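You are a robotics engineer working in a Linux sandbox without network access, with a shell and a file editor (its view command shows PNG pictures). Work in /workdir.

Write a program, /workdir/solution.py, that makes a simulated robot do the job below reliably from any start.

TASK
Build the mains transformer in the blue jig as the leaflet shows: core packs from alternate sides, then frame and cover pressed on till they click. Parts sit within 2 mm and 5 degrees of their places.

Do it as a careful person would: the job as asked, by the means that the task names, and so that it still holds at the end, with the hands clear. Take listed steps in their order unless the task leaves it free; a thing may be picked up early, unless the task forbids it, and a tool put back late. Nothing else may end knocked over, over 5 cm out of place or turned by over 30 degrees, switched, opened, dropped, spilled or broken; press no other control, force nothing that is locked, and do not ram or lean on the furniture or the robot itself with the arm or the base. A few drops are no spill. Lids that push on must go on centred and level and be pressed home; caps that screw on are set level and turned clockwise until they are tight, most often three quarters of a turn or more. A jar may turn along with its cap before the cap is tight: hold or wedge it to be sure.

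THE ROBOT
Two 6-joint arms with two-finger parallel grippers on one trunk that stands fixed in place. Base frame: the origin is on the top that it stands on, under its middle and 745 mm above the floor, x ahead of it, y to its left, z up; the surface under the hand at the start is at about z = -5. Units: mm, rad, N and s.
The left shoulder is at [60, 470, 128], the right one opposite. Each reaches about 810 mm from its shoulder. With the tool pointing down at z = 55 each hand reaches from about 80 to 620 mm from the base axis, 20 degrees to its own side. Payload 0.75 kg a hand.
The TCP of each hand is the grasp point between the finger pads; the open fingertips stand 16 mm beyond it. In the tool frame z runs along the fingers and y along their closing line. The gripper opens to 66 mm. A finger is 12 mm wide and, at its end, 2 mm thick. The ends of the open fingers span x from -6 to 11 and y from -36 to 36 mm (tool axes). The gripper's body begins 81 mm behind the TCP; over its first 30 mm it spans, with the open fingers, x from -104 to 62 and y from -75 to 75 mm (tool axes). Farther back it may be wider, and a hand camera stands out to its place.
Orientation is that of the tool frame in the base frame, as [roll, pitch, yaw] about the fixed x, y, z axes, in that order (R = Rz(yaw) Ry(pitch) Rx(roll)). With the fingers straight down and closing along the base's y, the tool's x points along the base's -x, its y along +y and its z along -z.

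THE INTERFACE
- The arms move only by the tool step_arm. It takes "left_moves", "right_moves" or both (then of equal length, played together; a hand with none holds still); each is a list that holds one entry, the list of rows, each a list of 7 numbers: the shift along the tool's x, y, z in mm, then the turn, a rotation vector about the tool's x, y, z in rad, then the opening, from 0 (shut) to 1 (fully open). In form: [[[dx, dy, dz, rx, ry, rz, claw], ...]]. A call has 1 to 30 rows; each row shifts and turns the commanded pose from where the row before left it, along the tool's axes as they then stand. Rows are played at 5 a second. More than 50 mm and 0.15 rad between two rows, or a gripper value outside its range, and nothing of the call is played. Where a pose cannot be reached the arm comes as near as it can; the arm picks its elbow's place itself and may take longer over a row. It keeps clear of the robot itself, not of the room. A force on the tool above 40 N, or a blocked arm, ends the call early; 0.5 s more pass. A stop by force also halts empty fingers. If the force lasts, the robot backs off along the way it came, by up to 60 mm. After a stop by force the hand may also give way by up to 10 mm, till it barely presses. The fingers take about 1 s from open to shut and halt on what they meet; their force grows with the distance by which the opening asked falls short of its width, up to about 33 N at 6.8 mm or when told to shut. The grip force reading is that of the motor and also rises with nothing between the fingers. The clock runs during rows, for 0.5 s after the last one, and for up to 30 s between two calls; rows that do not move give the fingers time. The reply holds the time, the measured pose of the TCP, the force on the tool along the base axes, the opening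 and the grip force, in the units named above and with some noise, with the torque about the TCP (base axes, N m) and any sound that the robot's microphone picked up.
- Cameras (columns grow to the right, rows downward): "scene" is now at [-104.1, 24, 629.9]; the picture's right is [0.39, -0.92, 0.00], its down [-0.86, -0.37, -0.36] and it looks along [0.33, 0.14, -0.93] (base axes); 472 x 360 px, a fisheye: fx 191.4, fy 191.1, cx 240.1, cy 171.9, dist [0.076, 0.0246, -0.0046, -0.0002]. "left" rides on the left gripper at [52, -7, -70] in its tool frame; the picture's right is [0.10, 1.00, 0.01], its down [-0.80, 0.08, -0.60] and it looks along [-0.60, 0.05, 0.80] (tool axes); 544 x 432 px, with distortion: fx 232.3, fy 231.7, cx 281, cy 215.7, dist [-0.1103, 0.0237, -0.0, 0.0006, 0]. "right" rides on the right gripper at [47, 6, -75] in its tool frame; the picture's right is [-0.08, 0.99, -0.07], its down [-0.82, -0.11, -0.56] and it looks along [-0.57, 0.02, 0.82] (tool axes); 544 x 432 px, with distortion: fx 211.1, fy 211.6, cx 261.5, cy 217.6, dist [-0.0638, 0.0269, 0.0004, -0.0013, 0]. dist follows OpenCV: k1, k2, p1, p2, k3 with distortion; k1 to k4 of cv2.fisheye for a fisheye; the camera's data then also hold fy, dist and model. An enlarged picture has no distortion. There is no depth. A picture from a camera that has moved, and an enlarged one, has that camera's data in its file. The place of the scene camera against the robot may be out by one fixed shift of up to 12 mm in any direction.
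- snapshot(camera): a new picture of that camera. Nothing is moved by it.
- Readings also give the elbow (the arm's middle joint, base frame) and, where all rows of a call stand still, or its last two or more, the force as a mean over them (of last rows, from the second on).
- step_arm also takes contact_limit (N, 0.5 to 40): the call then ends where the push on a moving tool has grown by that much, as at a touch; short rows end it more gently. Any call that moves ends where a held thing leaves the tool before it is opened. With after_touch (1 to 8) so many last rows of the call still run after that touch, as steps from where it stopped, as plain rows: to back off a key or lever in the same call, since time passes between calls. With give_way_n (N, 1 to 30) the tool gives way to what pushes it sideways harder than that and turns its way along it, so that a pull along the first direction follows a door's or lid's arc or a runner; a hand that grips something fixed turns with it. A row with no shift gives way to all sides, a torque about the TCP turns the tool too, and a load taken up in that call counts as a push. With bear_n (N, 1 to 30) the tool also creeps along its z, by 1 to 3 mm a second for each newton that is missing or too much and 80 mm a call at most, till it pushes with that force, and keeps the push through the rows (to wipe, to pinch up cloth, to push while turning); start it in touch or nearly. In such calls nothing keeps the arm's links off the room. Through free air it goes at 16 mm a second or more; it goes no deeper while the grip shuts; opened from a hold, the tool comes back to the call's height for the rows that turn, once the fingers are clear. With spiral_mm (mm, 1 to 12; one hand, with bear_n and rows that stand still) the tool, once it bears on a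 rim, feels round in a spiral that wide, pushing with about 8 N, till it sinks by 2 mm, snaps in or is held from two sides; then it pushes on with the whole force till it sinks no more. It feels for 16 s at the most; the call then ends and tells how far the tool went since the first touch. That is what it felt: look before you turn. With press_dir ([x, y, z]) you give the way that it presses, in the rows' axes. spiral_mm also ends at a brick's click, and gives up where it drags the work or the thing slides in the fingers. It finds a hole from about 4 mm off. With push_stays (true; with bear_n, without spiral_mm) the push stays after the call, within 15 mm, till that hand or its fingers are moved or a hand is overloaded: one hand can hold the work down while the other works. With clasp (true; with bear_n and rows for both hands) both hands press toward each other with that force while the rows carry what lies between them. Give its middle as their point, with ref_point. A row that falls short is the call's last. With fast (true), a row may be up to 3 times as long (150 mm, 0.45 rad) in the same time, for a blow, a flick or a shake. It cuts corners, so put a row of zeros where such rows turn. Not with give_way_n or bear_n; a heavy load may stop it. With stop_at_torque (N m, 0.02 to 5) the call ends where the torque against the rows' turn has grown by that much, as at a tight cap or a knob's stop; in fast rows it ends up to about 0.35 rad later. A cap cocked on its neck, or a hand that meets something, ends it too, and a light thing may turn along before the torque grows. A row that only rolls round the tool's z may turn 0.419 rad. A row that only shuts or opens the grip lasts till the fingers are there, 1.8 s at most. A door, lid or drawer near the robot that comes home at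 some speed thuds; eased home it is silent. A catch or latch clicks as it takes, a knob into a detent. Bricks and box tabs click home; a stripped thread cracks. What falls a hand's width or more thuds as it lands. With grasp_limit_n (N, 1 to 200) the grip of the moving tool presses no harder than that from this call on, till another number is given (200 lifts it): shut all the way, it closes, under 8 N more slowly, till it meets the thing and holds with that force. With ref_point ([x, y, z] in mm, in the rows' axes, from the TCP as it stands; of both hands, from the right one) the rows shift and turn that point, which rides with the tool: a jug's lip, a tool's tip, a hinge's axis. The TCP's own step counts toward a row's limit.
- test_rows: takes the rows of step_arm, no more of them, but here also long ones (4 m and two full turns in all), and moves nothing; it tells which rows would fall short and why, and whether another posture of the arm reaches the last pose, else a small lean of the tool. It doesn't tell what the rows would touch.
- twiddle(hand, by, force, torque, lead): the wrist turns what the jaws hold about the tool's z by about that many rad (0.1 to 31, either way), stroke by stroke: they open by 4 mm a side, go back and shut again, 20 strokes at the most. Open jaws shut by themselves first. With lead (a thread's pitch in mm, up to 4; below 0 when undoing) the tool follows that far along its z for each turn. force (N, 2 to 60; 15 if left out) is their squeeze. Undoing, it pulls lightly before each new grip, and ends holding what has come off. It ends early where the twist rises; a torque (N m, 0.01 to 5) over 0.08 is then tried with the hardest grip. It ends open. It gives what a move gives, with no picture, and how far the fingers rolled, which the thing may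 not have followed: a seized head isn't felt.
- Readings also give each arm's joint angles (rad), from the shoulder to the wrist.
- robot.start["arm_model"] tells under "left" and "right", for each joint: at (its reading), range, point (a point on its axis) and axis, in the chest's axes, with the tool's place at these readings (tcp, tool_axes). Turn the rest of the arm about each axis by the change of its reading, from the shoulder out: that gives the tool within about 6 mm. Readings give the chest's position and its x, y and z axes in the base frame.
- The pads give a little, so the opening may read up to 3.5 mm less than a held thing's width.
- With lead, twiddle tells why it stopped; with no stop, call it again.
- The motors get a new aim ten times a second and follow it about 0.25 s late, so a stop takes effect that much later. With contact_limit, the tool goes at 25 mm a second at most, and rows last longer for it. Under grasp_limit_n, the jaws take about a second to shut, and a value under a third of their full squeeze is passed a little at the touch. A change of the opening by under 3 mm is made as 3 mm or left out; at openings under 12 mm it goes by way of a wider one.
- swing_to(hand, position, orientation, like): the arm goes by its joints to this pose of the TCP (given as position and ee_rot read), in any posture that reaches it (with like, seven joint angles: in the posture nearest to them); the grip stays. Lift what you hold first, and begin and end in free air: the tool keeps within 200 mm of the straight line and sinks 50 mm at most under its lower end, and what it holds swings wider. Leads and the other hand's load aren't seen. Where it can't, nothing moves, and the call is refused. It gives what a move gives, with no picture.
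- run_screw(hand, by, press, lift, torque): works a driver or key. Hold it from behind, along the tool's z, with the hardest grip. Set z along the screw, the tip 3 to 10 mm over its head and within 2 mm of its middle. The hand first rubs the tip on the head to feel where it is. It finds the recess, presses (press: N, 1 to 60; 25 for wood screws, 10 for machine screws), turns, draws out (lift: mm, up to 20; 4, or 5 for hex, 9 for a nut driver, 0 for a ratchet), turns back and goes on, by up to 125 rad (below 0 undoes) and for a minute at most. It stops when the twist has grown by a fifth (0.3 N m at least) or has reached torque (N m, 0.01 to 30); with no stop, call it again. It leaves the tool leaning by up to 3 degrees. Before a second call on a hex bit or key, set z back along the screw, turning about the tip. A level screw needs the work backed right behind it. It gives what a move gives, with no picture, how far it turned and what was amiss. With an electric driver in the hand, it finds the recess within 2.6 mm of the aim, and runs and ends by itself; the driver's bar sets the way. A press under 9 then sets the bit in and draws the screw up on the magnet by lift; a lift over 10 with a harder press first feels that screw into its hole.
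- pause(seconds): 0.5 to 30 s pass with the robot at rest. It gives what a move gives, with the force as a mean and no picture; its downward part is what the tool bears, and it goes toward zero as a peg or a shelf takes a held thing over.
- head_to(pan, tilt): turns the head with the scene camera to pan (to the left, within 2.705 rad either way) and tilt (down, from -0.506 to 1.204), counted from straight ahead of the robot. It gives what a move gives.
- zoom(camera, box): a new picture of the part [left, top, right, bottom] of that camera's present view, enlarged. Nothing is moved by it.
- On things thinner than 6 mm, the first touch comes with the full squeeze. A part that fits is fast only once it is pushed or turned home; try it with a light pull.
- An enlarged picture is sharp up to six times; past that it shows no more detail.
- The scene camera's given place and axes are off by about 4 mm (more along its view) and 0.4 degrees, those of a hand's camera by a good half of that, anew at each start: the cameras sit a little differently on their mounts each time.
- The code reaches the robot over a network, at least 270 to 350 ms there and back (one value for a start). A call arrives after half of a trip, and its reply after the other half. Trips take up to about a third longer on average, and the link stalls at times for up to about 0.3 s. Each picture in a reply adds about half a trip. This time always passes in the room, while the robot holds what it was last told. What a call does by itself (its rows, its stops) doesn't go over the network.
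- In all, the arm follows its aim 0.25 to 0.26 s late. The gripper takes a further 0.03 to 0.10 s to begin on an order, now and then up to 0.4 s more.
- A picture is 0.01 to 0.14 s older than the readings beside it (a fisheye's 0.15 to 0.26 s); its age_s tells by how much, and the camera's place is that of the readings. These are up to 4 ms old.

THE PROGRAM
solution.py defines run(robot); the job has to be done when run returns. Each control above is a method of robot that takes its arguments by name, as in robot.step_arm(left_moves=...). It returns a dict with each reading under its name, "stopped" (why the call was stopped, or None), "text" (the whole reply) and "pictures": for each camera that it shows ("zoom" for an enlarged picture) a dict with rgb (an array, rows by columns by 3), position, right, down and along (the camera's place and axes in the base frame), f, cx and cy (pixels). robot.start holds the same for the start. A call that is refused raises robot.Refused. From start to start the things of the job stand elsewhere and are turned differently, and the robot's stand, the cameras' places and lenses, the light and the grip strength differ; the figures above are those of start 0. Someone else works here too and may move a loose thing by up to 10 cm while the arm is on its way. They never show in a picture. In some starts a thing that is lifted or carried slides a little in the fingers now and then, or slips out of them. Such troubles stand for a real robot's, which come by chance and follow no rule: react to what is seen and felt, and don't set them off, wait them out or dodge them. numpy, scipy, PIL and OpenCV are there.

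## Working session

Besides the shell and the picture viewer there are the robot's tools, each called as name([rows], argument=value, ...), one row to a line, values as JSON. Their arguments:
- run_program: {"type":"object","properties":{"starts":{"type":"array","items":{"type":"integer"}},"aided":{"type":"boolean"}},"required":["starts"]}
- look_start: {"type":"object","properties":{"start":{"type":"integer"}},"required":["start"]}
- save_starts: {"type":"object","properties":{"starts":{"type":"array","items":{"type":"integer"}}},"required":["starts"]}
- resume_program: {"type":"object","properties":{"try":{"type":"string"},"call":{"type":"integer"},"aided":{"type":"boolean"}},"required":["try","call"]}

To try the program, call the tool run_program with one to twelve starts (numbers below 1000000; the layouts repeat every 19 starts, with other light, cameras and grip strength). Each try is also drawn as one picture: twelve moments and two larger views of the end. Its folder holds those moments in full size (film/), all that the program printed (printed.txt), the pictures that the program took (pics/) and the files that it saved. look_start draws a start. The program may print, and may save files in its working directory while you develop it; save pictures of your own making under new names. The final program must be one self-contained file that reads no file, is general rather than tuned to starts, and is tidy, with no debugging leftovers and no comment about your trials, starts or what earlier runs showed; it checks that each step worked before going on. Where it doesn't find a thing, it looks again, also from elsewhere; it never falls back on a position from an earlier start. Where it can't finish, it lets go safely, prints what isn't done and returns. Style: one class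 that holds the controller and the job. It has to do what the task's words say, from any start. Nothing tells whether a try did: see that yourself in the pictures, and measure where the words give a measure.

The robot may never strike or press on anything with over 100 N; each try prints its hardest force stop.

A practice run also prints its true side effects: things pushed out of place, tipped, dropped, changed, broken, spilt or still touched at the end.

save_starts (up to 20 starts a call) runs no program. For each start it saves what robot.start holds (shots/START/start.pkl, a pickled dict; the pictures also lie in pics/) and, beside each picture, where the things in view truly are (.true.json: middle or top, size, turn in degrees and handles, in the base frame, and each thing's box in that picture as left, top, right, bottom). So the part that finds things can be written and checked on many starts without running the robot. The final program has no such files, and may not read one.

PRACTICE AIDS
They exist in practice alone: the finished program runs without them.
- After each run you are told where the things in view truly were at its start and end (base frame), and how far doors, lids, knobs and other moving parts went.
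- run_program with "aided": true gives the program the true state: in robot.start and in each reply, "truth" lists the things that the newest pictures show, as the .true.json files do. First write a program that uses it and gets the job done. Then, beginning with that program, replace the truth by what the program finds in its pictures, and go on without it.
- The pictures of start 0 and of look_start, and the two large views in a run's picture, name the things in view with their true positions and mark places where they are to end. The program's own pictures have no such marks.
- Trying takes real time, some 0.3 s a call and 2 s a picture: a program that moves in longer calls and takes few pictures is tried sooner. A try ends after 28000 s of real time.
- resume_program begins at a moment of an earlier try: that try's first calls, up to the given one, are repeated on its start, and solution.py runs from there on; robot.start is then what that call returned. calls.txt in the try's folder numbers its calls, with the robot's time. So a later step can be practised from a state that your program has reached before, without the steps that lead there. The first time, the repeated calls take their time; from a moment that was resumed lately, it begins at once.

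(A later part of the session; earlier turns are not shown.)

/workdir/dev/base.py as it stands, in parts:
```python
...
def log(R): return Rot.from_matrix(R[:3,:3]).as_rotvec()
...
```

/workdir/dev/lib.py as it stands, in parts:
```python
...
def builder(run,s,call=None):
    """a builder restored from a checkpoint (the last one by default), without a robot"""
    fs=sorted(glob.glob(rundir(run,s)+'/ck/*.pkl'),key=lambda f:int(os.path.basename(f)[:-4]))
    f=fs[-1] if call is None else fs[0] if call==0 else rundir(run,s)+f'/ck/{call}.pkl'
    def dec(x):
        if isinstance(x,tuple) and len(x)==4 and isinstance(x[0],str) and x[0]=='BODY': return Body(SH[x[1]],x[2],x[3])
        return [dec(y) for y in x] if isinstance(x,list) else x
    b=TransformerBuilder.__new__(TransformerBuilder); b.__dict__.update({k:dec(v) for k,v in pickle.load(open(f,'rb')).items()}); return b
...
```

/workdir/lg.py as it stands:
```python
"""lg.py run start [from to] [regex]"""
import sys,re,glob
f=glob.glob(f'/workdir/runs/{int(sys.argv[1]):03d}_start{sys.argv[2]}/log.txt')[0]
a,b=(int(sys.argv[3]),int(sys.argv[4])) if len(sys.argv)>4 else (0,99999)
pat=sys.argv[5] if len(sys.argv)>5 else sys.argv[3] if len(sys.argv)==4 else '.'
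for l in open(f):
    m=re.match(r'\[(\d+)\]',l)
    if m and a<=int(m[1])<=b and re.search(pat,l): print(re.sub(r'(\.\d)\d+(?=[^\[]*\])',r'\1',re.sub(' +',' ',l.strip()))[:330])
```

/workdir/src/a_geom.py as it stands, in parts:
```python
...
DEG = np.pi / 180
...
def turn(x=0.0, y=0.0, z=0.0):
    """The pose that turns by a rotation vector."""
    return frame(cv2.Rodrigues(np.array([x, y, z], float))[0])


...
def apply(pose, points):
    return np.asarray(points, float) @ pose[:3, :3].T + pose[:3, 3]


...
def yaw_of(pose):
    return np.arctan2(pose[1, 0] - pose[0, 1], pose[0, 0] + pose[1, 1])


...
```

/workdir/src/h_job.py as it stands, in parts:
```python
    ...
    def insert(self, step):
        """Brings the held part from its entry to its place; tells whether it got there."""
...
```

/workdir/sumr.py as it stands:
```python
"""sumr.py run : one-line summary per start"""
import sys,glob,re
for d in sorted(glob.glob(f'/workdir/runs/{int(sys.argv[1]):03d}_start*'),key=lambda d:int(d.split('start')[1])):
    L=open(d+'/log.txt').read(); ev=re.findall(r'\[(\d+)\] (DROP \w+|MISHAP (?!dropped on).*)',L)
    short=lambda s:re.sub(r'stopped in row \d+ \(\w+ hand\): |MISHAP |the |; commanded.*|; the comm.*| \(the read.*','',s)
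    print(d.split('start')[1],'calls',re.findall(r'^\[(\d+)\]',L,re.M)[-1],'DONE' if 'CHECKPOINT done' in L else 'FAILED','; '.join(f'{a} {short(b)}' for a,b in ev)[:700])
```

run_program(starts=[52,53,54,55,56,58,60,62,63,64,65,66], aided=true)

```text
start 52: the program ran to its end; ended at 1399 s after 731 calls; force stops 0; side effects: none; picture: runs/041_start52/film.png
truly, at the start (base frame, mm): mains coil middle [103.0, -195.0, 27.0], turned -75.0 degrees; e-shaped core pack middle [-167.0, -257.0, 16.0], turned 44.0 degrees; straight core pack middle [268.0, 4.0, 15.0], turned 148.0 degrees; e-shaped core pack middle [-103.0, -196.0, 16.0], turned -136.0 degrees; straight core pack middle [329.0, 68.0, 15.0], turned 27.0 degrees; e-shaped core pack middle [-238.0, -178.0, 16.0], turned 46.0 degrees; straight core pack middle [221.0, 33.0, 15.0], turned 148.0 degrees; e-shaped core pack middle [-166.0, -129.0, 16.0], turned 44.0 degrees; straight core pack middle [270.0, 98.0, 15.0], turned 154.0 degrees; clamp frame middle [187.0, 108.0, 16.0], turned -43.0 degrees; terminal cover middle [289.0, 200.0, 6.0], turned 70.0 degrees; short pack rest middle [267.0, 54.0, 5.0], turned 58.0 degrees
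truly, at the end (base frame, mm): straight core pack middle [46.0, -91.0, 33.0], turned -127.0 degrees; straight core pack middle [46.0, -91.0, 49.0], turned 53.0 degrees; straight core pack middle [24.0, -121.0, 41.0], turned 53.0 degrees; straight core pack middle [24.0, -121.0, 58.0], turned -127.0 degrees; clamp frame middle [35.0, -107.0, 47.0], turned 53.0 degrees; terminal cover middle [35.0, -107.0, 79.0], turned -127.0 degrees
The transformer is built; the frame and the cover have clicked.

start 53: the program ran to its end; ended at 1608 s after 805 calls; force stops 0; side effects: none; picture: runs/041_start53/film.png
truly, at the start (base frame, mm): mains coil middle [227.0, 75.0, 25.0], turned 95.0 degrees; e-shaped core pack middle [183.0, 349.0, 14.0], turned -160.0 degrees; straight core pack middle [80.0, -243.0, 14.0], turned -138.0 degrees; e-shaped core pack middle [104.0, 320.0, 14.0], turned -160.0 degrees; straight core pack middle [159.0, -251.0, 14.0], turned 76.0 degrees; e-shaped core pack middle [212.0, 266.0, 14.0], turned -160.0 degrees; straight core pack middle [90.0, -176.0, 14.0], turned 76.0 degrees; e-shaped core pack middle [133.0, 237.0, 14.0], turned -160.0 degrees; straight core pack middle [173.0, -197.0, 14.0], turned 76.0 degrees; clamp frame middle [209.0, -55.0, 14.0], turned 111.0 degrees; terminal cover middle [105.0, 153.0, 4.0], turned -104.0 degrees; short pack rest middle [125.0, -214.0, 3.0], turned -14.0 degrees; long pack rest middle [160.0, 294.0, 3.0], turned -160.0 degrees
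truly, at the end (base frame, mm): mains coil middle [128.0, -8.0, 47.0], turned 87.0 degrees; e-shaped core pack middle [128.0, -3.0, 55.0], turned -92.0 degrees; clamp frame middle [128.0, -8.0, 45.0], turned 88.0 degrees; terminal cover middle [128.0, -8.0, 77.0], turned -92.0 degrees; long pack rest middle [160.0, 294.0, 3.0], turned -160.0 degrees; short pack rest middle [125.0, -214.0, 3.0], turned -14.0 degrees
Mishap in step 8: stopped in row 4 (left hand): the held thing left the tool; the commanded pose is now the measured one.
The transformer is built; the frame and the cover have clicked.

start 54: the program ran to its end; ended at 1470 s after 741 calls; force stops 0; side effects: none; picture: runs/041_start54/film.png
truly, at the start (base frame, mm): mains coil middle [172.0, -187.0, 17.0], turned 173.0 degrees; e-shaped core pack middle [-131.0, -292.0, 8.0], turned -117.0 degrees; straight core pack middle [325.0, 118.0, 8.0], turned 144.0 degrees; e-shaped core pack middle [-57.0, -228.0, 8.0], turned 134.0 degrees; straight core pack middle [377.0, 190.0, 8.0], turned 144.0 degrees; e-shaped core pack middle [-189.0, -256.0, 8.0], turned 61.0 degrees; straight core pack middle [277.0, 153.0, 8.0], turned 144.0 degrees; e-shaped core pack middle [-160.0, -182.0, 8.0], turned -120.0 degrees; straight core pack middle [330.0, 225.0, 8.0], turned 144.0 degrees; clamp frame middle [199.0, 109.0, 7.0], turned 147.0 degrees; terminal cover middle [113.0, 49.0, -2.0], turned 116.0 degrees; short pack rest middle [327.0, 171.0, -3.0], turned 54.0 degrees
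truly, at the end (base frame, mm): mains coil middle [98.0, -86.0, 37.0], turned 50.0 degrees; straight core pack middle [86.0, -99.0, 45.0], turned -130.0 degrees; e-shaped core pack middle [101.0, -83.0, 30.0], turned -130.0 degrees; straight core pack middle [88.0, -100.0, 30.0], turned -130.0 degrees; e-shaped core pack middle [101.0, -83.0, 45.0], turned -130.0 degrees; straight core pack middle [109.0, -73.0, 37.0], turned 50.0 degrees; e-shaped core pack middle [96.0, -90.0, 37.0], turned 50.0 degrees; straight core pack middle [110.0, -74.0, 22.0], turned 50.0 degrees; clamp frame middle [98.0, -86.0, 35.0], turned 50.0 degrees; terminal cover middle [98.0, -86.0, 65.0], turned 50.0 degrees; short pack rest middle [327.0, 172.0, -3.0], turned 54.0 degrees
The transformer is built; the frame and the cover have clicked.

start 55: the program ran to its end; ended at 1257 s after 660 calls; force stops 0; side effects: none; picture: runs/041_start55/film.png
truly, at the start (base frame, mm): mains coil middle [380.0, -76.0, 25.0], turned 86.0 degrees; e-shaped core pack middle [-7.0, -332.0, 14.0], turned -68.0 degrees; straight core pack middle [154.0, 70.0, 14.0], turned 135.0 degrees; e-shaped core pack middle [17.0, -244.0, 14.0], turned -153.0 degrees; straight core pack middle [217.0, 132.0, 14.0], turned 135.0 degrees; e-shaped core pack middle [-109.0, -294.0, 14.0], turned 71.0 degrees; straight core pack middle [112.0, 112.0, 14.0], turned 135.0 degrees; e-shaped core pack middle [-81.0, -211.0, 14.0], turned 71.0 degrees; straight core pack middle [175.0, 174.0, 14.0], turned 135.0 degrees; clamp frame middle [342.0, 118.0, 14.0], turned -94.0 degrees; terminal cover middle [92.0, -10.0, 4.0], turned 135.0 degrees; short pack rest middle [164.0, 122.0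, 3.0], turned 45.0 degrees
truly, at the end (base frame, mm): clamp frame middle [103.0, -142.0, 46.0], turned -122.0 degrees; terminal cover middle [103.0, -142.0, 78.0], turned -122.0 degrees
The transformer is built; the frame and the cover have clicked.

start 56: the program ran to its end; ended at 1430 s after 732 calls; force stops 0; side effects: none; picture: runs/041_start56/film.png
truly, at the start (base frame, mm): mains coil middle [19.0, -202.0, 24.0], turned 129.0 degrees; e-shaped core pack middle [-78.0, -308.0, 14.0], turned 59.0 degrees; straight core pack middle [251.0, 6.0, 15.0], turned 127.0 degrees; e-shaped core pack middle [-32.0, -232.0, 14.0], turned 59.0 degrees; straight core pack middle [320.0, 57.0, 15.0], turned 127.0 degrees; e-shaped core pack middle [-158.0, -260.0, 14.0], turned 59.0 degrees; straight core pack middle [224.0, 32.0, 15.0], turned -62.0 degrees; e-shaped core pack middle [-102.0, -195.0, 14.0], turned -130.0 degrees; straight core pack middle [282.0, 118.0, 15.0], turned 45.0 degrees; clamp frame middle [97.0, 115.0, 14.0], turned -161.0 degrees; terminal cover middle [74.0, 303.0, 4.0], turned 118.0 degrees; short pack rest middle [268.0, 55.0, 4.0], turned 37.0 degrees
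truly, at the end (base frame, mm): mains coil middle [118.0, -80.0, 45.0], turned 52.0 degrees; straight core pack middle [129.0, -66.0, 30.0], turned -128.0 degrees; e-shaped core pack middle [121.0, -76.0, 53.0], turned -128.0 degrees; straight core pack middle [129.0, -66.0, 45.0], turned 52.0 degrees; straight core pack middle [108.0, -93.0, 38.0], turned -128.0 degrees; straight core pack middle [107.0, -93.0, 53.0], turned 52.0 degrees; clamp frame middle [118.0, -80.0, 43.0], turned 52.0 degrees; terminal cover middle [118.0, -80.0, 74.0], turned -128.0 degrees
Mishap in step 11: a pose was out of reach.
The transformer is built; the frame and the cover have clicked.

start 58: the program ran to its end; ended at 1270 s after 666 calls; force stops 0; side effects: none; picture: runs/041_start58/film.png
truly, at the start (base frame, mm): mains coil middle [265.0, 99.0, 29.0], turned 98.0 degrees; e-shaped core pack middle [96.0, 307.0, 18.0], turned -179.0 degrees; straight core pack middle [64.0, -188.0, 17.0], turned 55.0 degrees; e-shaped core pack middle [20.0, 302.0, 18.0], turned 3.0 degrees; straight core pack middle [138.0, -239.0, 17.0], turned 55.0 degrees; e-shaped core pack middle [92.0, 222.0, 18.0], turned -141.0 degrees; straight core pack middle [88.0, -146.0, 17.0], turned -80.0 degrees; e-shaped core pack middle [11.0, 215.0, 18.0], turned -50.0 degrees; straight core pack middle [162.0, -199.0, 17.0], turned -51.0 degrees; clamp frame middle [176.0, 298.0, 19.0], turned 99.0 degrees; terminal cover middle [231.0, -1.0, 8.0], turned -41.0 degrees; short pack rest middle [118.0, -189.0, 6.0], turned -35.0 degrees; long pack rest middle [55.0, 261.0, 7.0], turned -179.0 degrees
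truly, at the end (base frame, mm): mains coil middle [100.0, 46.0, 52.0], turned 92.0 degrees; e-shaped core pack middle [100.0, 50.0, 61.0], turned -88.0 degrees; straight core pack middle [102.0, 27.0, 61.0], turned -88.0 degrees; clamp frame middle [100.0, 46.0, 50.0], turned 91.0 degrees; terminal cover middle [100.0, 46.0, 84.0], turned -89.0 degrees
The transformer is built; the frame and the cover have clicked.

start 60: the program ran to its end; ended at 1473 s after 737 calls; force stops 0; side effects: none; picture: runs/041_start60/film.png
truly, at the start (base frame, mm): mains coil middle [218.0, 234.0, 22.0], turned 140.0 degrees; e-shaped core pack middle [504.0, 217.0, 11.0], turned 141.0 degrees; straight core pack middle [38.0, -212.0, 10.0], turned 41.0 degrees; e-shaped core pack middle [438.0, 271.0, 11.0], turned 141.0 degrees; straight core pack middle [93.0, -284.0, 10.0], turned -149.0 degrees; e-shaped core pack middle [453.0, 161.0, 11.0], turned 79.0 degrees; straight core pack middle [81.0, -175.0, 10.0], turned 41.0 degrees; e-shaped core pack middle [382.0, 202.0, 11.0], turned 52.0 degrees; straight core pack middle [137.0, -239.0, 10.0], turned 41.0 degrees; clamp frame middle [321.0, 301.0, 12.0], turned -83.0 degrees; terminal cover middle [493.0, 319.0, 1.0], turned 55.0 degrees; long pack rest middle [444.0, 208.0, 0.0], turned 141.0 degrees; short pack rest middle [88.0, -226.0, 0.0], turned -49.0 degrees
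truly, at the end (base frame, mm): mains coil middle [185.0, 25.0, 45.0], turned 60.0 degrees; e-shaped core pack middle [187.0, 29.0, 54.0], turned -120.0 degrees; e-shaped core pack middle [182.0, 21.0, 45.0], turned 60.0 degrees; e-shaped core pack middle [183.0, 21.0, 29.0], turned 60.0 degrees; e-shaped core pack middle [187.0, 29.0, 37.0], turned -121.0 degrees; clamp frame middle [185.0, 25.0, 43.0], turned -120.0 degrees; terminal cover middle [185.0, 25.0, 76.0], turned 60.0 degrees; long pack rest middle [447.0, 208.0, 0.0], turned 142.0 degrees
The transformer is built; the frame and the cover have clicked.

start 62: the program ran to its end; ended at 1773 s after 836 calls; force stops 0; side effects: none; picture: runs/041_start62/film.png
truly, at the start (base frame, mm): mains coil middle [448.0, 331.0, 19.0], turned 3.0 degrees; e-shaped core pack middle [72.0, -297.0, 9.0], turned -71.0 degrees; straight core pack middle [248.0, 176.0, 9.0], turned 175.0 degrees; e-shaped core pack middle [151.0, -282.0, 9.0], turned 109.0 degrees; straight core pack middle [246.0, 254.0, 9.0], turned -105.0 degrees; e-shaped core pack middle [44.0, -235.0, 9.0], turned 22.0 degrees; straight core pack middle [192.0, 181.0, 9.0], turned 82.0 degrees; e-shaped core pack middle [126.0, -202.0, 9.0], turned 22.0 degrees; straight core pack middle [199.0, 265.0, 9.0], turned 175.0 degrees; clamp frame middle [221.0, -79.0, 9.0], turned -140.0 degrees; terminal cover middle [116.0, 130.0, -1.0], turned -104.0 degrees; short pack rest middle [223.0, 220.0, -2.0], turned 85.0 degrees; long pack rest middle [100.0, -262.0, -2.0], turned 22.0 degrees
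truly, at the end (base frame, mm): mains coil middle [142.0, -1.0, 41.0], turned 56.0 degrees; straight core pack middle [132.0, -16.0, 33.0], turned -124.0 degrees; e-shaped core pack middle [144.0, 3.0, 49.0], turned -124.0 degrees; straight core pack middle [131.0, -15.0, 49.0], turned -124.0 degrees; clamp frame middle [142.0, -1.0, 39.0], turned -124.0 degrees; terminal cover middle [142.0, -1.0, 70.0], turned 56.0 degrees; short pack rest middle [223.0, 220.0, -2.0], turned 85.0 degrees; long pack rest middle [100.0, -263.0, -2.0], turned 22.0 degrees
Mishap in step 2: stopped in row 9 (right hand): the held thing left the tool; the commanded pose is now the measured one.
Mishap in step 9: the I pack would not go home.
The transformer is built; the frame and the cover have clicked.

start 63: the program ran to its end; ended at 1451 s after 717 calls; force stops 0; side effects: none; picture: runs/041_start63/film.png
truly, at the start (base frame, mm): mains coil middle [128.0, 197.0, 29.0], turned -57.0 degrees; e-shaped core pack middle [354.0, 418.0, 16.0], turned -136.0 degrees; straight core pack middle [109.0, 21.0, 17.0], turned -20.0 degrees; e-shaped core pack middle [290.0, 365.0, 16.0], turned 57.0 degrees; straight core pack middle [80.0, -59.0, 17.0], turned -20.0 degrees; e-shaped core pack middle [417.0, 353.0, 16.0], turned -136.0 degrees; straight core pack middle [163.0, 2.0, 17.0], turned -20.0 degrees; e-shaped core pack middle [355.0, 293.0, 16.0], turned -136.0 degrees; straight core pack middle [133.0, -78.0, 17.0], turned -20.0 degrees; clamp frame middle [-48.0, 150.0, 18.0], turned 2.0 degrees; terminal cover middle [289.0, -110.0, 7.0], turned -115.0 degrees; leaflet middle [442.0, 133.0, 136.0], turned -126.0 degrees; long pack rest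 middle [356.0, 357.0, 6.0], turned -136.0 degrees; short pack rest middle [121.0, -28.0, 6.0], turned -110.0 degrees
truly, at the end (base frame, mm): mains coil middle [232.0, 180.0, 52.0], turned 57.0 degrees; e-shaped core pack middle [234.0, 185.0, 53.0], turned -124.0 degrees; e-shaped core pack middle [230.0, 176.0, 61.0], turned 56.0 degrees; e-shaped core pack middle [229.0, 177.0, 44.0], turned 57.0 degrees; e-shaped core pack middle [234.0, 184.0, 36.0], turned -124.0 degrees; clamp frame middle [232.0, 180.0, 50.0], turned -124.0 degrees; terminal cover middle [232.0, 180.0, 84.0], turned -124.0 degrees; long pack rest middle [356.0, 357.0, 6.0], turned -136.0 degrees; leaflet middle [442.0, 133.0, 136.0], turned -126.0 degrees
Mishap in step 6: stopped in row 27 (left hand): the held thing left the tool; the commanded pose is now the measured one.
The transformer is built; the frame and the cover have clicked.

start 64: the program ran to its end; ended at 1406 s after 699 calls; force stops 0; side effects: none; picture: runs/041_start64/film.png
truly, at the start (base frame, mm): mains coil middle [121.0, 87.0, 18.0], turned 62.0 degrees; e-shaped core pack middle [-48.0, -262.0, 8.0], turned 72.0 degrees; straight core pack middle [286.0, 81.0, 8.0], turned -145.0 degrees; e-shaped core pack middle [-31.0, -180.0, 8.0], turned -7.0 degrees; straight core pack middle [360.0, 128.0, 8.0], turned 66.0 degrees; e-shaped core pack middle [-147.0, -231.0, 8.0], turned -8.0 degrees; straight core pack middle [257.0, 116.0, 8.0], turned 124.0 degrees; e-shaped core pack middle [-107.0, -153.0, 8.0], turned 72.0 degrees; straight core pack middle [329.0, 164.0, 8.0], turned 124.0 degrees; clamp frame middle [73.0, 144.0, 8.0], turned -169.0 degrees; terminal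 cover middle [216.0, 252.0, -2.0], turned -64.0 degrees; short pack rest middle [309.0, 116.0, -2.0], turned 34.0 degrees
truly, at the end (base frame, mm): mains coil middle [83.0, -49.0, 38.0], turned 60.0 degrees; straight core pack middle [74.0, -64.0, 31.0], turned -120.0 degrees; e-shaped core pack middle [85.0, -45.0, 46.0], turned -120.0 degrees; straight core pack middle [91.0, -34.0, 38.0], turned -120.0 degrees; e-shaped core pack middle [85.0, -45.0, 31.0], turned -120.0 degrees; straight core pack middle [91.0, -34.0, 23.0], turned 60.0 degrees; e-shaped core pack middle [81.0, -52.0, 38.0], turned 60.0 degrees; straight core pack middle [75.0, -63.0, 46.0], turned -120.0 degrees; clamp frame middle [83.0, -49.0, 36.0], turned -120.0 degrees; terminal cover middle [83.0, -49.0, 66.0], turned -120.0 degrees
The transformer is built; the frame and the cover have clicked.

start 65: the program ran to its end; ended at 1227 s after 673 calls; force stops 0; side effects: none; picture: runs/041_start65/film.png
truly, at the start (base frame, mm): mains coil middle [242.0, 180.0, 20.0], turned 170.0 degrees; e-shaped core pack middle [-198.0, -282.0, 10.0], turned 167.0 degrees; straight core pack middle [252.0, -94.0, 10.0], turned 154.0 degrees; e-shaped core pack middle [-123.0, -226.0, 10.0], turned 28.0 degrees; straight core pack middle [303.0, -22.0, 10.0], turned -41.0 degrees; e-shaped core pack middle [-241.0, -187.0, 10.0], turned 28.0 degrees; straight core pack middle [202.0, -69.0, 10.0], turned 154.0 degrees; e-shaped core pack middle [-178.0, -130.0, 10.0], turned 123.0 degrees; straight core pack middle [238.0, 7.0, 10.0], turned 154.0 degrees; clamp frame middle [59.0, -284.0, 10.0], turned 61.0 degrees; terminal cover middle [138.0, -131.0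, 0.0], turned 141.0 degrees; short pack rest middle [245.0, -44.0, -1.0], turned 64.0 degrees
truly, at the end (base frame, mm): mains coil middle [34.0, -99.0, 40.0], turned -135.0 degrees; straight core pack middle [47.0, -87.0, 25.0], turned -135.0 degrees; straight core pack middle [21.0, -111.0, 48.0], turned -135.0 degrees; e-shaped core pack middle [37.0, -96.0, 48.0], turned -135.0 degrees; clamp frame middle [34.0, -99.0, 39.0], turned 45.0 degrees; terminal cover middle [34.0, -99.0, 69.0], turned -136.0 degrees
The transformer is built; the frame and the cover have clicked.

start 66: the program ran to its end; ended at 1620 s after 828 calls; force stops 0; side effects: none; picture: runs/041_start66/film.png
truly, at the start (base frame, mm): mains coil middle [218.0, -64.0, 29.0], turned 39.0 degrees; e-shaped core pack middle [7.0, 141.0, 17.0], turned 45.0 degrees; straight core pack middle [84.0, -248.0, 17.0], turned -64.0 degrees; e-shaped core pack middle [70.0, 205.0, 17.0], turned 45.0 degrees; straight core pack middle [8.0, -285.0, 17.0], turned -64.0 degrees; e-shaped core pack middle [-71.0, 209.0, 17.0], turned -43.0 degrees; straight core pack middle [108.0, -298.0, 17.0], turned -64.0 degrees; e-shaped core pack middle [14.0, 268.0, 17.0], turned -71.0 degrees; straight core pack middle [43.0, -343.0, 17.0], turned -64.0 degrees; clamp frame middle [285.0, -134.0, 18.0], turned 4.0 degrees; terminal cover middle [128.0, 149.0, 7.0], turned -37.0 degrees; short pack rest middle [58.0, -291.0, 6.0], turned -154.0 degrees
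truly, at the end (base frame, mm): mains coil middle [134.0, -85.0, 52.0], turned 87.0 degrees; e-shaped core pack middle [135.0, -80.0, 61.0], turned -93.0 degrees; clamp frame middle [134.0, -85.0, 50.0], turned 87.0 degrees; terminal cover middle [134.0, -85.0, 84.0], turned -93.0 degrees; short pack rest middle [58.0, -291.0, 6.0], turned -154.0 degrees
Mishap in step 7: the I pack does not sit in its place.
The transformer is built; the frame and the cover have clicked.
```

```bash
cd /workdir && cp -r src old/src8 && python sumr.py 41 && ls runs/041_start66 && python lg.py 41 66 'TRUE' | tail -7; python lg.py 41 56 'TXT'
```

```text
52 calls 729 DONE 
53 calls 803 DONE 564 held thing left tool
54 calls 740 DONE 
55 calls 659 DONE 
56 calls 730 DONE 681 a pose was out of reach
58 calls 664 DONE 
60 calls 736 DONE 
62 calls 835 DONE 129 held thing left tool; 650 I pack would not go home
63 calls 716 DONE 346 held thing left tool
64 calls 697 DONE 
65 calls 671 DONE 
66 calls 826 DONE 487 I pack does not sit in its place
calls.txt
ck
film
film.png
log.txt
moves.txt
pics
printed.txt
solution.py
v
[443] TRUE ma 134,-85,52 y87 t0 | e- 135,-90,36 y87 t0 | e- 134,-91,53 y87 t0 | st 133,-105,44 y-94 t0 | st 135,-66,36 y86 t0 | e- 135,-81,44 y-93 t0
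[487] TRUE ma 134,-85,52 y87 t0 | e- 135,-90,36 y87 t0 | st 136,-66,53 y87 t0 | e- 134,-91,53 y87 t0 | st 133,-105,44 y-94 t0 | st 135,-66,36 y86 t0 | e- 135,-81,44 y-93 t0
[555] TRUE ma 134,-85,52 y87 t0 | e- 135,-90,36 y87 t0 | st 135,-65,53 y87 t0 | e- 134,-90,53 y87 t0 | st 133,-105,44 y-94 t0 | st 135,-66,36 y86 t0 | e- 135,-81,44 y-94 t0
[620] TRUE ma 135,-85,52 y87 t0 | e- 134,-90,36 y87 t0 | st 135,-65,53 y86 t0 | e- 134,-90,53 y87 t0 | st 133,-104,44 y-94 t0 | e- 135,-81,61 y-93 t0 | st 135,-65,36 y86 t0 | e- 135,-80,44 y-94 t0
[723] TRUE ma 135,-85,52 y87 t0 | e- 134,-90,36 y87 t0 | st 135,-65,53 y87 t0 | e- 134,-90,53 y87 t0 | st 133,-104,44 y-94 t0 | e- 135,-80,61 y-94 t0 | st 135,-65,36 y86 t0 | e- 135,-80,44 y-94 t0 | st 134,-105,61 y-93 t0
[774] TRUE ma 134,-85,52 y87 t0 | e- 134,-90,36 y87 t0 | st 135,-65,53 y87 t0 | e- 134,-90,53 y87 t0 | st 133,-104,44 y-93 t0 | e- 135,-80,61 y-93 t0 | st 135,-65,36 y86 t0 | e- 135,-80,44 y-94 t0 | st 134,-104,61 y-93 t0 | cl 134,-85,50 y87 t0
[826] TRUE ma 134,-85,52 y87 t0 | e- 134,-90,36 y87 t0 | st 135,-65,53 y87 t0 | e- 134,-90,53 y87 t0 | st 133,-104,44 y-93 t0 | e- 135,-80,61 y-93 t0 | st 135,-65,36 y86 t0 | e- 135,-80,44 y-94 t0 | st 134,-104,61 y-93 t0 | cl 134,-85,50 y87 t0 | te 134,-85,84 y-93 t0
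[667] TXT step_arm ['heard: snap']
[681] TXT step_arm ["left hand out of reach, approached as far as the arm can: row 8 (row 8: the arm would meet the robot's body; short by 3.0 mm and 0.0 rad)"]
[723] TXT step_arm ['heard: snap']
```

```bash
cd /workdir && python lg.py 41 66 455 520; echo; python lg.py 41 62 620 652;  echo; python lg.py 41 56 672 690
```

```text
[455] closed 56.900 57.937 33.000 [ 0.2 -0.1 -0.2]
[458] V134 match I pack 0.954 [ 0.0 -0.0 0.3 -0.5 -0.1 -0.0]
[458] CHECKPOINT held robot time 909.400 real 905.089
[462] V135 match I pack 0.959 [ 0. 0.0 -0.1 -0.3 0.0 0.0]
[464] V136 match jig 0.845 [ 0.0 -0.2 0.1 0.2 0.1 -0.0]
[465] settle 0 [ 0.8 -0.0 -0.7 -0.0 0.0 -0.0] None
[467] V137 match I pack 0.966 [-0.0 -0.1 0.0 0.1 0.1 0.0]
[469] V138 match jig 0.904 [ 0.0 -0.2 -0.0 0.1 0.2 -0.0]
[473] settle 4 [-0.1 0.4 -0.4 -0.1 0.1 0.1] None
[473] slide 0.000 [-4.4 0.1 3.0 0.1 0.1 -0.1] [0.4, -0.2, -1.1]
[474] slide 0.200 [-2.1 -0.8 0.2 -0.0 0.2 -0.0] [0.9, 9.0, -0.7]
[475] slide 0.440 [-0.4 -0.2 -0.0 0.0 -0.1 -0.1] [-1.0, -4.0, -0.9]
[475] settle 0 [ 0.2 -0.4 0.0 0.1 0.0 0.1] (0, 0, -0.3)
[477] V139 match I pack -0.001 [-0.0 -0.0 -0.2 -0.0 0.0 0.1]
[479] V140 match jig 0.904 [ 0.1 -0.1 -0.0 0.0 0.2 -0.0]
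[479] seen [-0.4 -0.2 0.0 0.0 -0.1 -0.1]
[484] V141 match jig 0.883 [-0.1 0.7 -0.0 -0.1 0.1 0.0]
[485] V142 match coil 0.888 [-0.0 0.3 0.8 0.5 -0.4 0.1]
[485] RESULT 0 coil [-0.5 0.4 0.9 -0.5 -0.2 -0.1]
[486] V143 match E pack 0.969 [-0.4 0.4 -0.3 0.1 0.2 -0.0]
[486] RESULT 5 E pack [-0.7 0.3 -0.2 -0.1 -0.0 0.0]
[487] V144 match I pack -0.003 [-0.0 -0.6 -0.3 -0.0 -0.0 0.0]
[487] V145 match I pack 0.901 [-1.0 -2.2 3.3 1.1 -0.1 0.0]
[487] RESULT 6 I pack [ 1.8 -0.8 3.3 0.1 0.9 -0.2 ]
[487] TRUE ma 134,-85,52 y87 t0 | e- 135,-90,36 y87 t0 | st 136,-66,53 y87 t0 | e- 134,-91,53 y87 t0 | st 133,-105,44 y-94 t0 | st 135,-66,36 y86 t0 | e- 135,-81,44 y-93 t0
[487] MISHAP the I pack does not sit in its place
[487] CHECKPOINT mishap robot time 955.300 real 956.349
[488] CHECKPOINT I pack robot time 961.100 real 958.405
[491] V146 match jig 0.912 [ 0.2 0.1 0.1 -0.2 -0.1 -0.0]
[492] V147 match coil 0.924 [-0.1 -0.1 -0.6 0.0 0.3 0.0]
[492] RESULT 0 coil [-0.6 0.5 0.3 -0.1 -0.2 -0.1]
[492] plan 1.905 left [140.0 -66.4 52.5] [-1. 0. -0.] 9 None
[498] V148 match I pack 0.993 [ 1.8 1.2 -3.7 -0.0 0.0 0.0]
[498] V149 match I pack 0.995 [ 0.0 -0.0 -0.1 -0. 0. 0.0]
[498] V150 match I pack 0.638 [ 0.3 4.2 -1.1 -0.1 -0. -0.4 ]
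[502] V151 match I pack 0.964 [-0.3 0.2 0.5 -0.2 -0.0 -0.0]
[502] settle 0 [ 0.3 -0.1 -0.5 -0.2 -0.1 -0.0] None
[505] settle 2 [ 0.2 0.7 0.0 0.2 -0.0 -0.1] None
[506] closed 56.900 57.936 33.200 [ 0.5 -0.7 -0.3 ]
[509] V152 match I pack 0.954 [-0.0 -0.8 -0.4 -1.3 -0. -0.1]
[509] CHECKPOINT held robot time 1003.600 real 988.676
[512] V153 match I pack 0.948 [-0.0 -0.3 -0.3 0.3 0.0 -0.0]
[514] V154 match jig 0.926 [ 0.0 -0.0 0.1 0.1 0.1 -0.0]
[515] settle 0 [ 0.6 -0.8 0.2 -0.2 -0.0 0.0] None
[517] V155 match I pack 0.979 [-0. -0.0 0.2 -0.1 -0.0 0.1]
[519] V156 match jig 0.938 [-0.0 -0.0 -0.0 0.0 0.1 -0.0]

[625] settle 5 [ 1.9 -2.0 0.2 0.0 0.0 0.0] (0, 0, -0.3)
[627] V178 match I pack 0.990 [ 0.0 0.0 -0.0 0.5 -0.4 0.0]
[629] V179 match jig 0.938 [-0.0 -0.1 -0.2 0.0 0.1 0.0]
[629] seen [ 0.7 2.7 -0.0 -0.1 -0.7 -0.0]
[629] slide 0.000 [ 0.7 2.7 -0.0 -0.1 -0.7 -0.0] [1.0, -2.3, -1.6]
[635] settle 5 [ 2. -0.0 0.1 0.3 0.0 0.2] (0, 0, -0.3)
[637] V180 match I pack 0.962 [-0.0 -0.0 0.0 -0.6 0.3 -0.0]
[639] V181 match jig 0.936 [-0.0 -0.0 -0.1 0.0 0.1 0. ]
[639] seen [-0.6 1.7 0.0 -0.2 0.8 -0.3]
[639] slide 0.000 [-0.6 1.7 0.0 -0.2 0.8 -0.3] [0.3, 1.2, -1.3]
[640] slide 0.200 [-0.1 0.9 1.7 -0.0 0.2 -0.0] [-0.9, 9.1, -0.8]
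[646] settle 5 [ 2.0 -1.4 -0.0 0.0 0.0 0.0] (0, 0, -0.3)
[648] V182 match I pack 0.984 [ 0.1 0.1 0.2 0.3 -0.1 0. ]
[650] V183 match jig 0.936 [0.1 0.0 0.2 0.0 0.0 0.0]
[650] seen [ 0.1 2.5 0.2 -0.0 -0.3 -0.1 ]
[650] MISHAP the I pack would not go home
[650] CHECKPOINT mishap robot time 1407.000 real 1414.736
[652] CHECKPOINT I pack robot time 1412.200 real 1418.380
[652] CHECKPOINT held robot time 1412.200 real 1418.381

[673] V196 match jig 0.940 [-0.0 0.0 0.0 -0.1 -0.0 -0.0]
[674] V197 match coil 0.853 [ 0.1 0.5 -0.4 0.6 0.3 -0.4]
[674] RESULT 0 coil [ 0.5 0.0 0.6 -0.3 -0.0 -0.0]
[675] V198 match frame 0.884 [ 0.0 -0.1 0.1 -0.1 0.0 -0.3]
[675] RESULT 9 frame [ 0.0 0.2 -0.5 -0.0 0.0 0.1]
[675] TRUE ma 118,-80,45 y52 t0 | e- 116,-84,30 y52 t0 | st 129,-66,30 y-128 t0 | e- 121,-76,53 y-128 t0 | st 129,-66,45 y52 t0 | e- 121,-76,38 y-128 t0 | st 108,-93,38 y-128 t0 | e- 116,-83,45 y52 t0 | st 107,-93,53 y52 t0 | cl 118,-80,43 y52 t0
[675] CHECKPOINT cover robot time 1311.800 real 1303.617
[675] plan 4.715 left [ 74.3 304.7 -3.8 ] [-0. 0.9 -0.3] 30 None
[679] V199 match cover 0.980 [ 9.7 -1.3 0.2 0.1 0.3 -0.9]
[681] TXT step_arm ["left hand out of reach, approached as far as the arm can: row 8 (row 8: the arm would meet the robot's body; short by 3.0 mm and 0.0 rad)"]
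[681] MISHAP a pose was out of reach
[681] CHECKPOINT mishap robot time 1335.500 real 1325.188
[683] CHECKPOINT cover robot time 1337.900 real 1326.534
[683] plan 1.627 left [ 83.9 303.5 -3.6] [-1. 0. -0.] 5 None
[687] V200 match cover 0.983 [ 0.9 -0.8 1.0 0.2 0.1 -0.0]
```

```bash
cd /workdir && cat > dev/fin.py <<'EOF'
"""fin.py run : true final offsets of all parts (aided runs)"""
import sys; sys.path.insert(0,'/workdir/dev')
from lib import *
for d in sorted(glob.glob(f'/workdir/runs/{int(sys.argv[1]):03d}_start*')):
    s=d.split('start')[1]; b=builder(sys.argv[1],s); L=[l for l in open(d+'/log.txt') if ' TRUE ' in l][-1]
    T=[(m[0],np.array(m[1:4],float),float(m[4]),m[5]) for m in re.findall(r'(\S\S) (-?\d+),(-?\d+),(-?\d+) y(-?\d+) t(\S+)',L)]
    c=[t for t in T if t[0]=='cl']
    if not c: print(s,'no frame'); continue
    c=c[0]; y=yaw_of(b.jig.pose)/DEG; y=c[2]+180*round((y-c[2])/180); out=[]
    for n,p,yaw,t in sorted(T,key=lambda t:(t[0],t[1][2])):
        l=apply(turn(z=-y*DEG),p-c[1]); nom={'e-':4.5,'st':18}.get(n,0)*b.scale
        out.append(f"{n[0]}{'LR'[int(l[0]>0)] if nom else ''} {abs(l[0])-nom:.1f},{l[1]:.1f},{(yaw-y+90)%180-90:.0f}")
    print(s,len(T),' | '.join(out))
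EOF
python dev/fin.py 41; cat > /tmp/b.py <<'EOF'
import sys; sys.path.insert(0,'/workdir/dev')
from lib import *
X=[];Y=[]
for f in sorted(glob.glob('/workdir/runs/041_start*/moves.txt')):
    R=[l.split() for l in open(f)]
    A=np.array([[float(x) for x in r[4:]] for r in R if r[1]=='trim'])
    X.append(A)
A=np.concatenate(X); q=A[:,:6]; moved_=np.abs(A[:,:6]-A[:,6:12])>1e-4; err=(A[:,12:18]-A[:,:6]-A[:,18:24])*1e3
fore=300*np.sin(q[:,1]+q[:,2]); whole=fore+59.55*np.cos(q[:,1])+300*np.sin(q[:,1])
for j in range(6):
    m=moved_[:,j]; print(j,m.sum(),'med %.1f'%np.median(err[m,j]),'sd %.1f'%err[m,j].std(),'with bias sd %.1f'%((A[m,12+j]-A[m,j])*1e3).std(),[round(np.median(err[m&(whole>a)&(whole<=a+100),j]),1) for a in (200,300,400,500)])
EOF
python /tmp/b.py
```

```text
52 9 c 0.0,0.0,0 | eL -0.2,-0.8,0 | eR 0.4,0.0,0 | m 0.0,0.0,0 | sR 1.0,0.8,0 | sL -0.6,0.4,0 | sR 1.0,0.8,0 | sL -0.6,0.4,0 | t 0.0,0.0,0
53 11 c 0.0,0.0,0 | eL -0.6,-0.1,0 | eR 0.4,0.2,0 | eL 0.4,-0.2,0 | eR 0.4,0.2,0 | m 0.0,0.0,-1 | sR -0.2,-0.4,-1 | sL -0.2,0.4,0 | sR 0.8,-0.3,0 | sL -0.2,0.4,0 | t 0.0,0.0,0
54 11 c 0.0,0.0,0 | eL 0.8,-0.3,-1 | eR 0.0,-0.4,0 | eL 0.2,-1.0,0 | eR 0.0,-0.4,0 | m 0.0,0.0,0 | sR 0.1,-1.5,0 | sL 0.4,-1.3,0 | sR 0.3,-0.1,0 | sL 0.9,0.8,0 | t 0.0,0.0,0
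55 9 c 0.0,0.0,0 | eL -0.2,-0.4,0 | eR -0.5,-1.0,-1 | eL -0.2,-0.4,0 | eR -0.2,0.4,0 | m 0.0,0.0,0 | sR 0.7,-0.8,0 | sL 1.0,-0.5,0 | t 0.0,0.0,0
56 11 c 0.0,0.0,0 | eL 0.0,-0.9,0 | eR 0.7,0.1,0 | eL -0.7,-0.3,0 | eR 0.7,0.1,0 | m 0.0,0.0,0 | sR 0.4,-0.0,0 | sL -1.0,-0.1,0 | sR 0.4,-0.0,0 | sL -0.3,0.7,0 | t 0.0,0.0,0
58 11 c 0.0,0.0,0 | eL 0.3,-0.9,0 | eR -0.8,-0.1,1 | eL 0.3,-0.9,1 | eR -0.8,-0.1,1 | m 0.0,0.0,1 | sR -0.0,-0.3,1 | sL 1.0,-1.7,1 | sR -0.1,-1.3,1 | sL -0.0,-1.7,1 | t 0.0,0.0,0
60 10 c 0.0,0.0,0 | eL -0.2,-0.3,0 | eR -0.2,0.3,-1 | eL 0.3,0.6,0 | eR -0.2,0.3,0 | m 0.0,0.0,0 | sL -0.4,-0.2,0 | sR -0.7,-1.2,0 | sL 0.1,0.7,0 | t 0.0,0.0,0
62 11 c 0.0,0.0,0 | eL -0.3,0.8,0 | eR 0.5,-0.3,0 | eL 0.5,0.3,0 | eR -0.1,0.6,0 | m 0.0,0.0,0 | sR 0.1,0.1,0 | sL 0.1,-0.1,0 | sR 0.1,0.1,0 | sL -0.2,1.3,0 | t 0.0,0.0,0
63 9 c 0.0,0.0,0 | eL -0.4,-0.6,0 | eR -0.7,-0.8,1 | eL 0.4,-1.1,0 | eR -0.4,0.6,0 | m 0.0,0.0,1 | sR 0.6,-1.0,0 | sL 0.9,-0.4,0 | t 0.0,0.0,0
64 11 c 0.0,0.0,0 | eL 0.2,-0.3,0 | eR 0.2,0.3,0 | eL -0.6,0.2,0 | eR 0.2,0.3,0 | m 0.0,0.0,0 | sR 0.1,0.6,0 | sL 0.6,0.3,0 | sR 0.1,0.6,0 | sL -0.8,-0.1,0 | t 0.0,0.0,0
65 11 c 0.0,0.0,0 | eL -0.1,-0.0,0 | eR -0.1,0.0,0 | eL -0.1,-0.0,0 | eR -0.1,0.0,0 | m 0.0,0.0,0 | sR 0.4,-0.7,0 | sL -0.3,-0.0,0 | sR 0.4,0.7,0 | sL 0.4,0.7,0 | t 0.0,0.0,-1
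66 11 c 0.0,0.0,0 | eL 0.2,-0.3,0 | eR 0.2,-0.7,-1 | eL 0.2,-0.3,0 | eR 0.2,-0.7,0 | m 0.0,0.0,0 | sR 0.7,0.0,-1 | sL -0.3,0.0,0 | sR 0.7,0.0,0 | sL -0.3,-1.0,0 | t 0.0,0.0,0
0 116 med 0.9 sd 3.4 with bias sd 2.9 [np.float64(0.6), np.float64(2.1), np.float64(-1.3), np.float64(0.4)]
1 639 med 3.5 sd 3.5 with bias sd 3.5 [np.float64(5.8), np.float64(4.4), np.float64(2.4), np.float64(0.9)]
2 79 med 0.4 sd 5.3 with bias sd 4.9 [np.float64(-3.4), np.float64(3.5), np.float64(2.7), np.float64(-1.0)]
3 712 med -0.3 sd 3.5 with bias sd 2.7 [np.float64(-0.6), np.float64(0.1), np.float64(-0.9), np.float64(0.0)]
4 719 med 0.1 sd 3.2 with bias sd 3.3 [np.float64(0.5), np.float64(0.2), np.float64(-0.3), np.float64(-0.1)]
5 573 med 0.6 sd 4.5 with bias sd 3.3 [np.float64(1.6), np.float64(0.7), np.float64(0.5), np.float64(0.2)]
```

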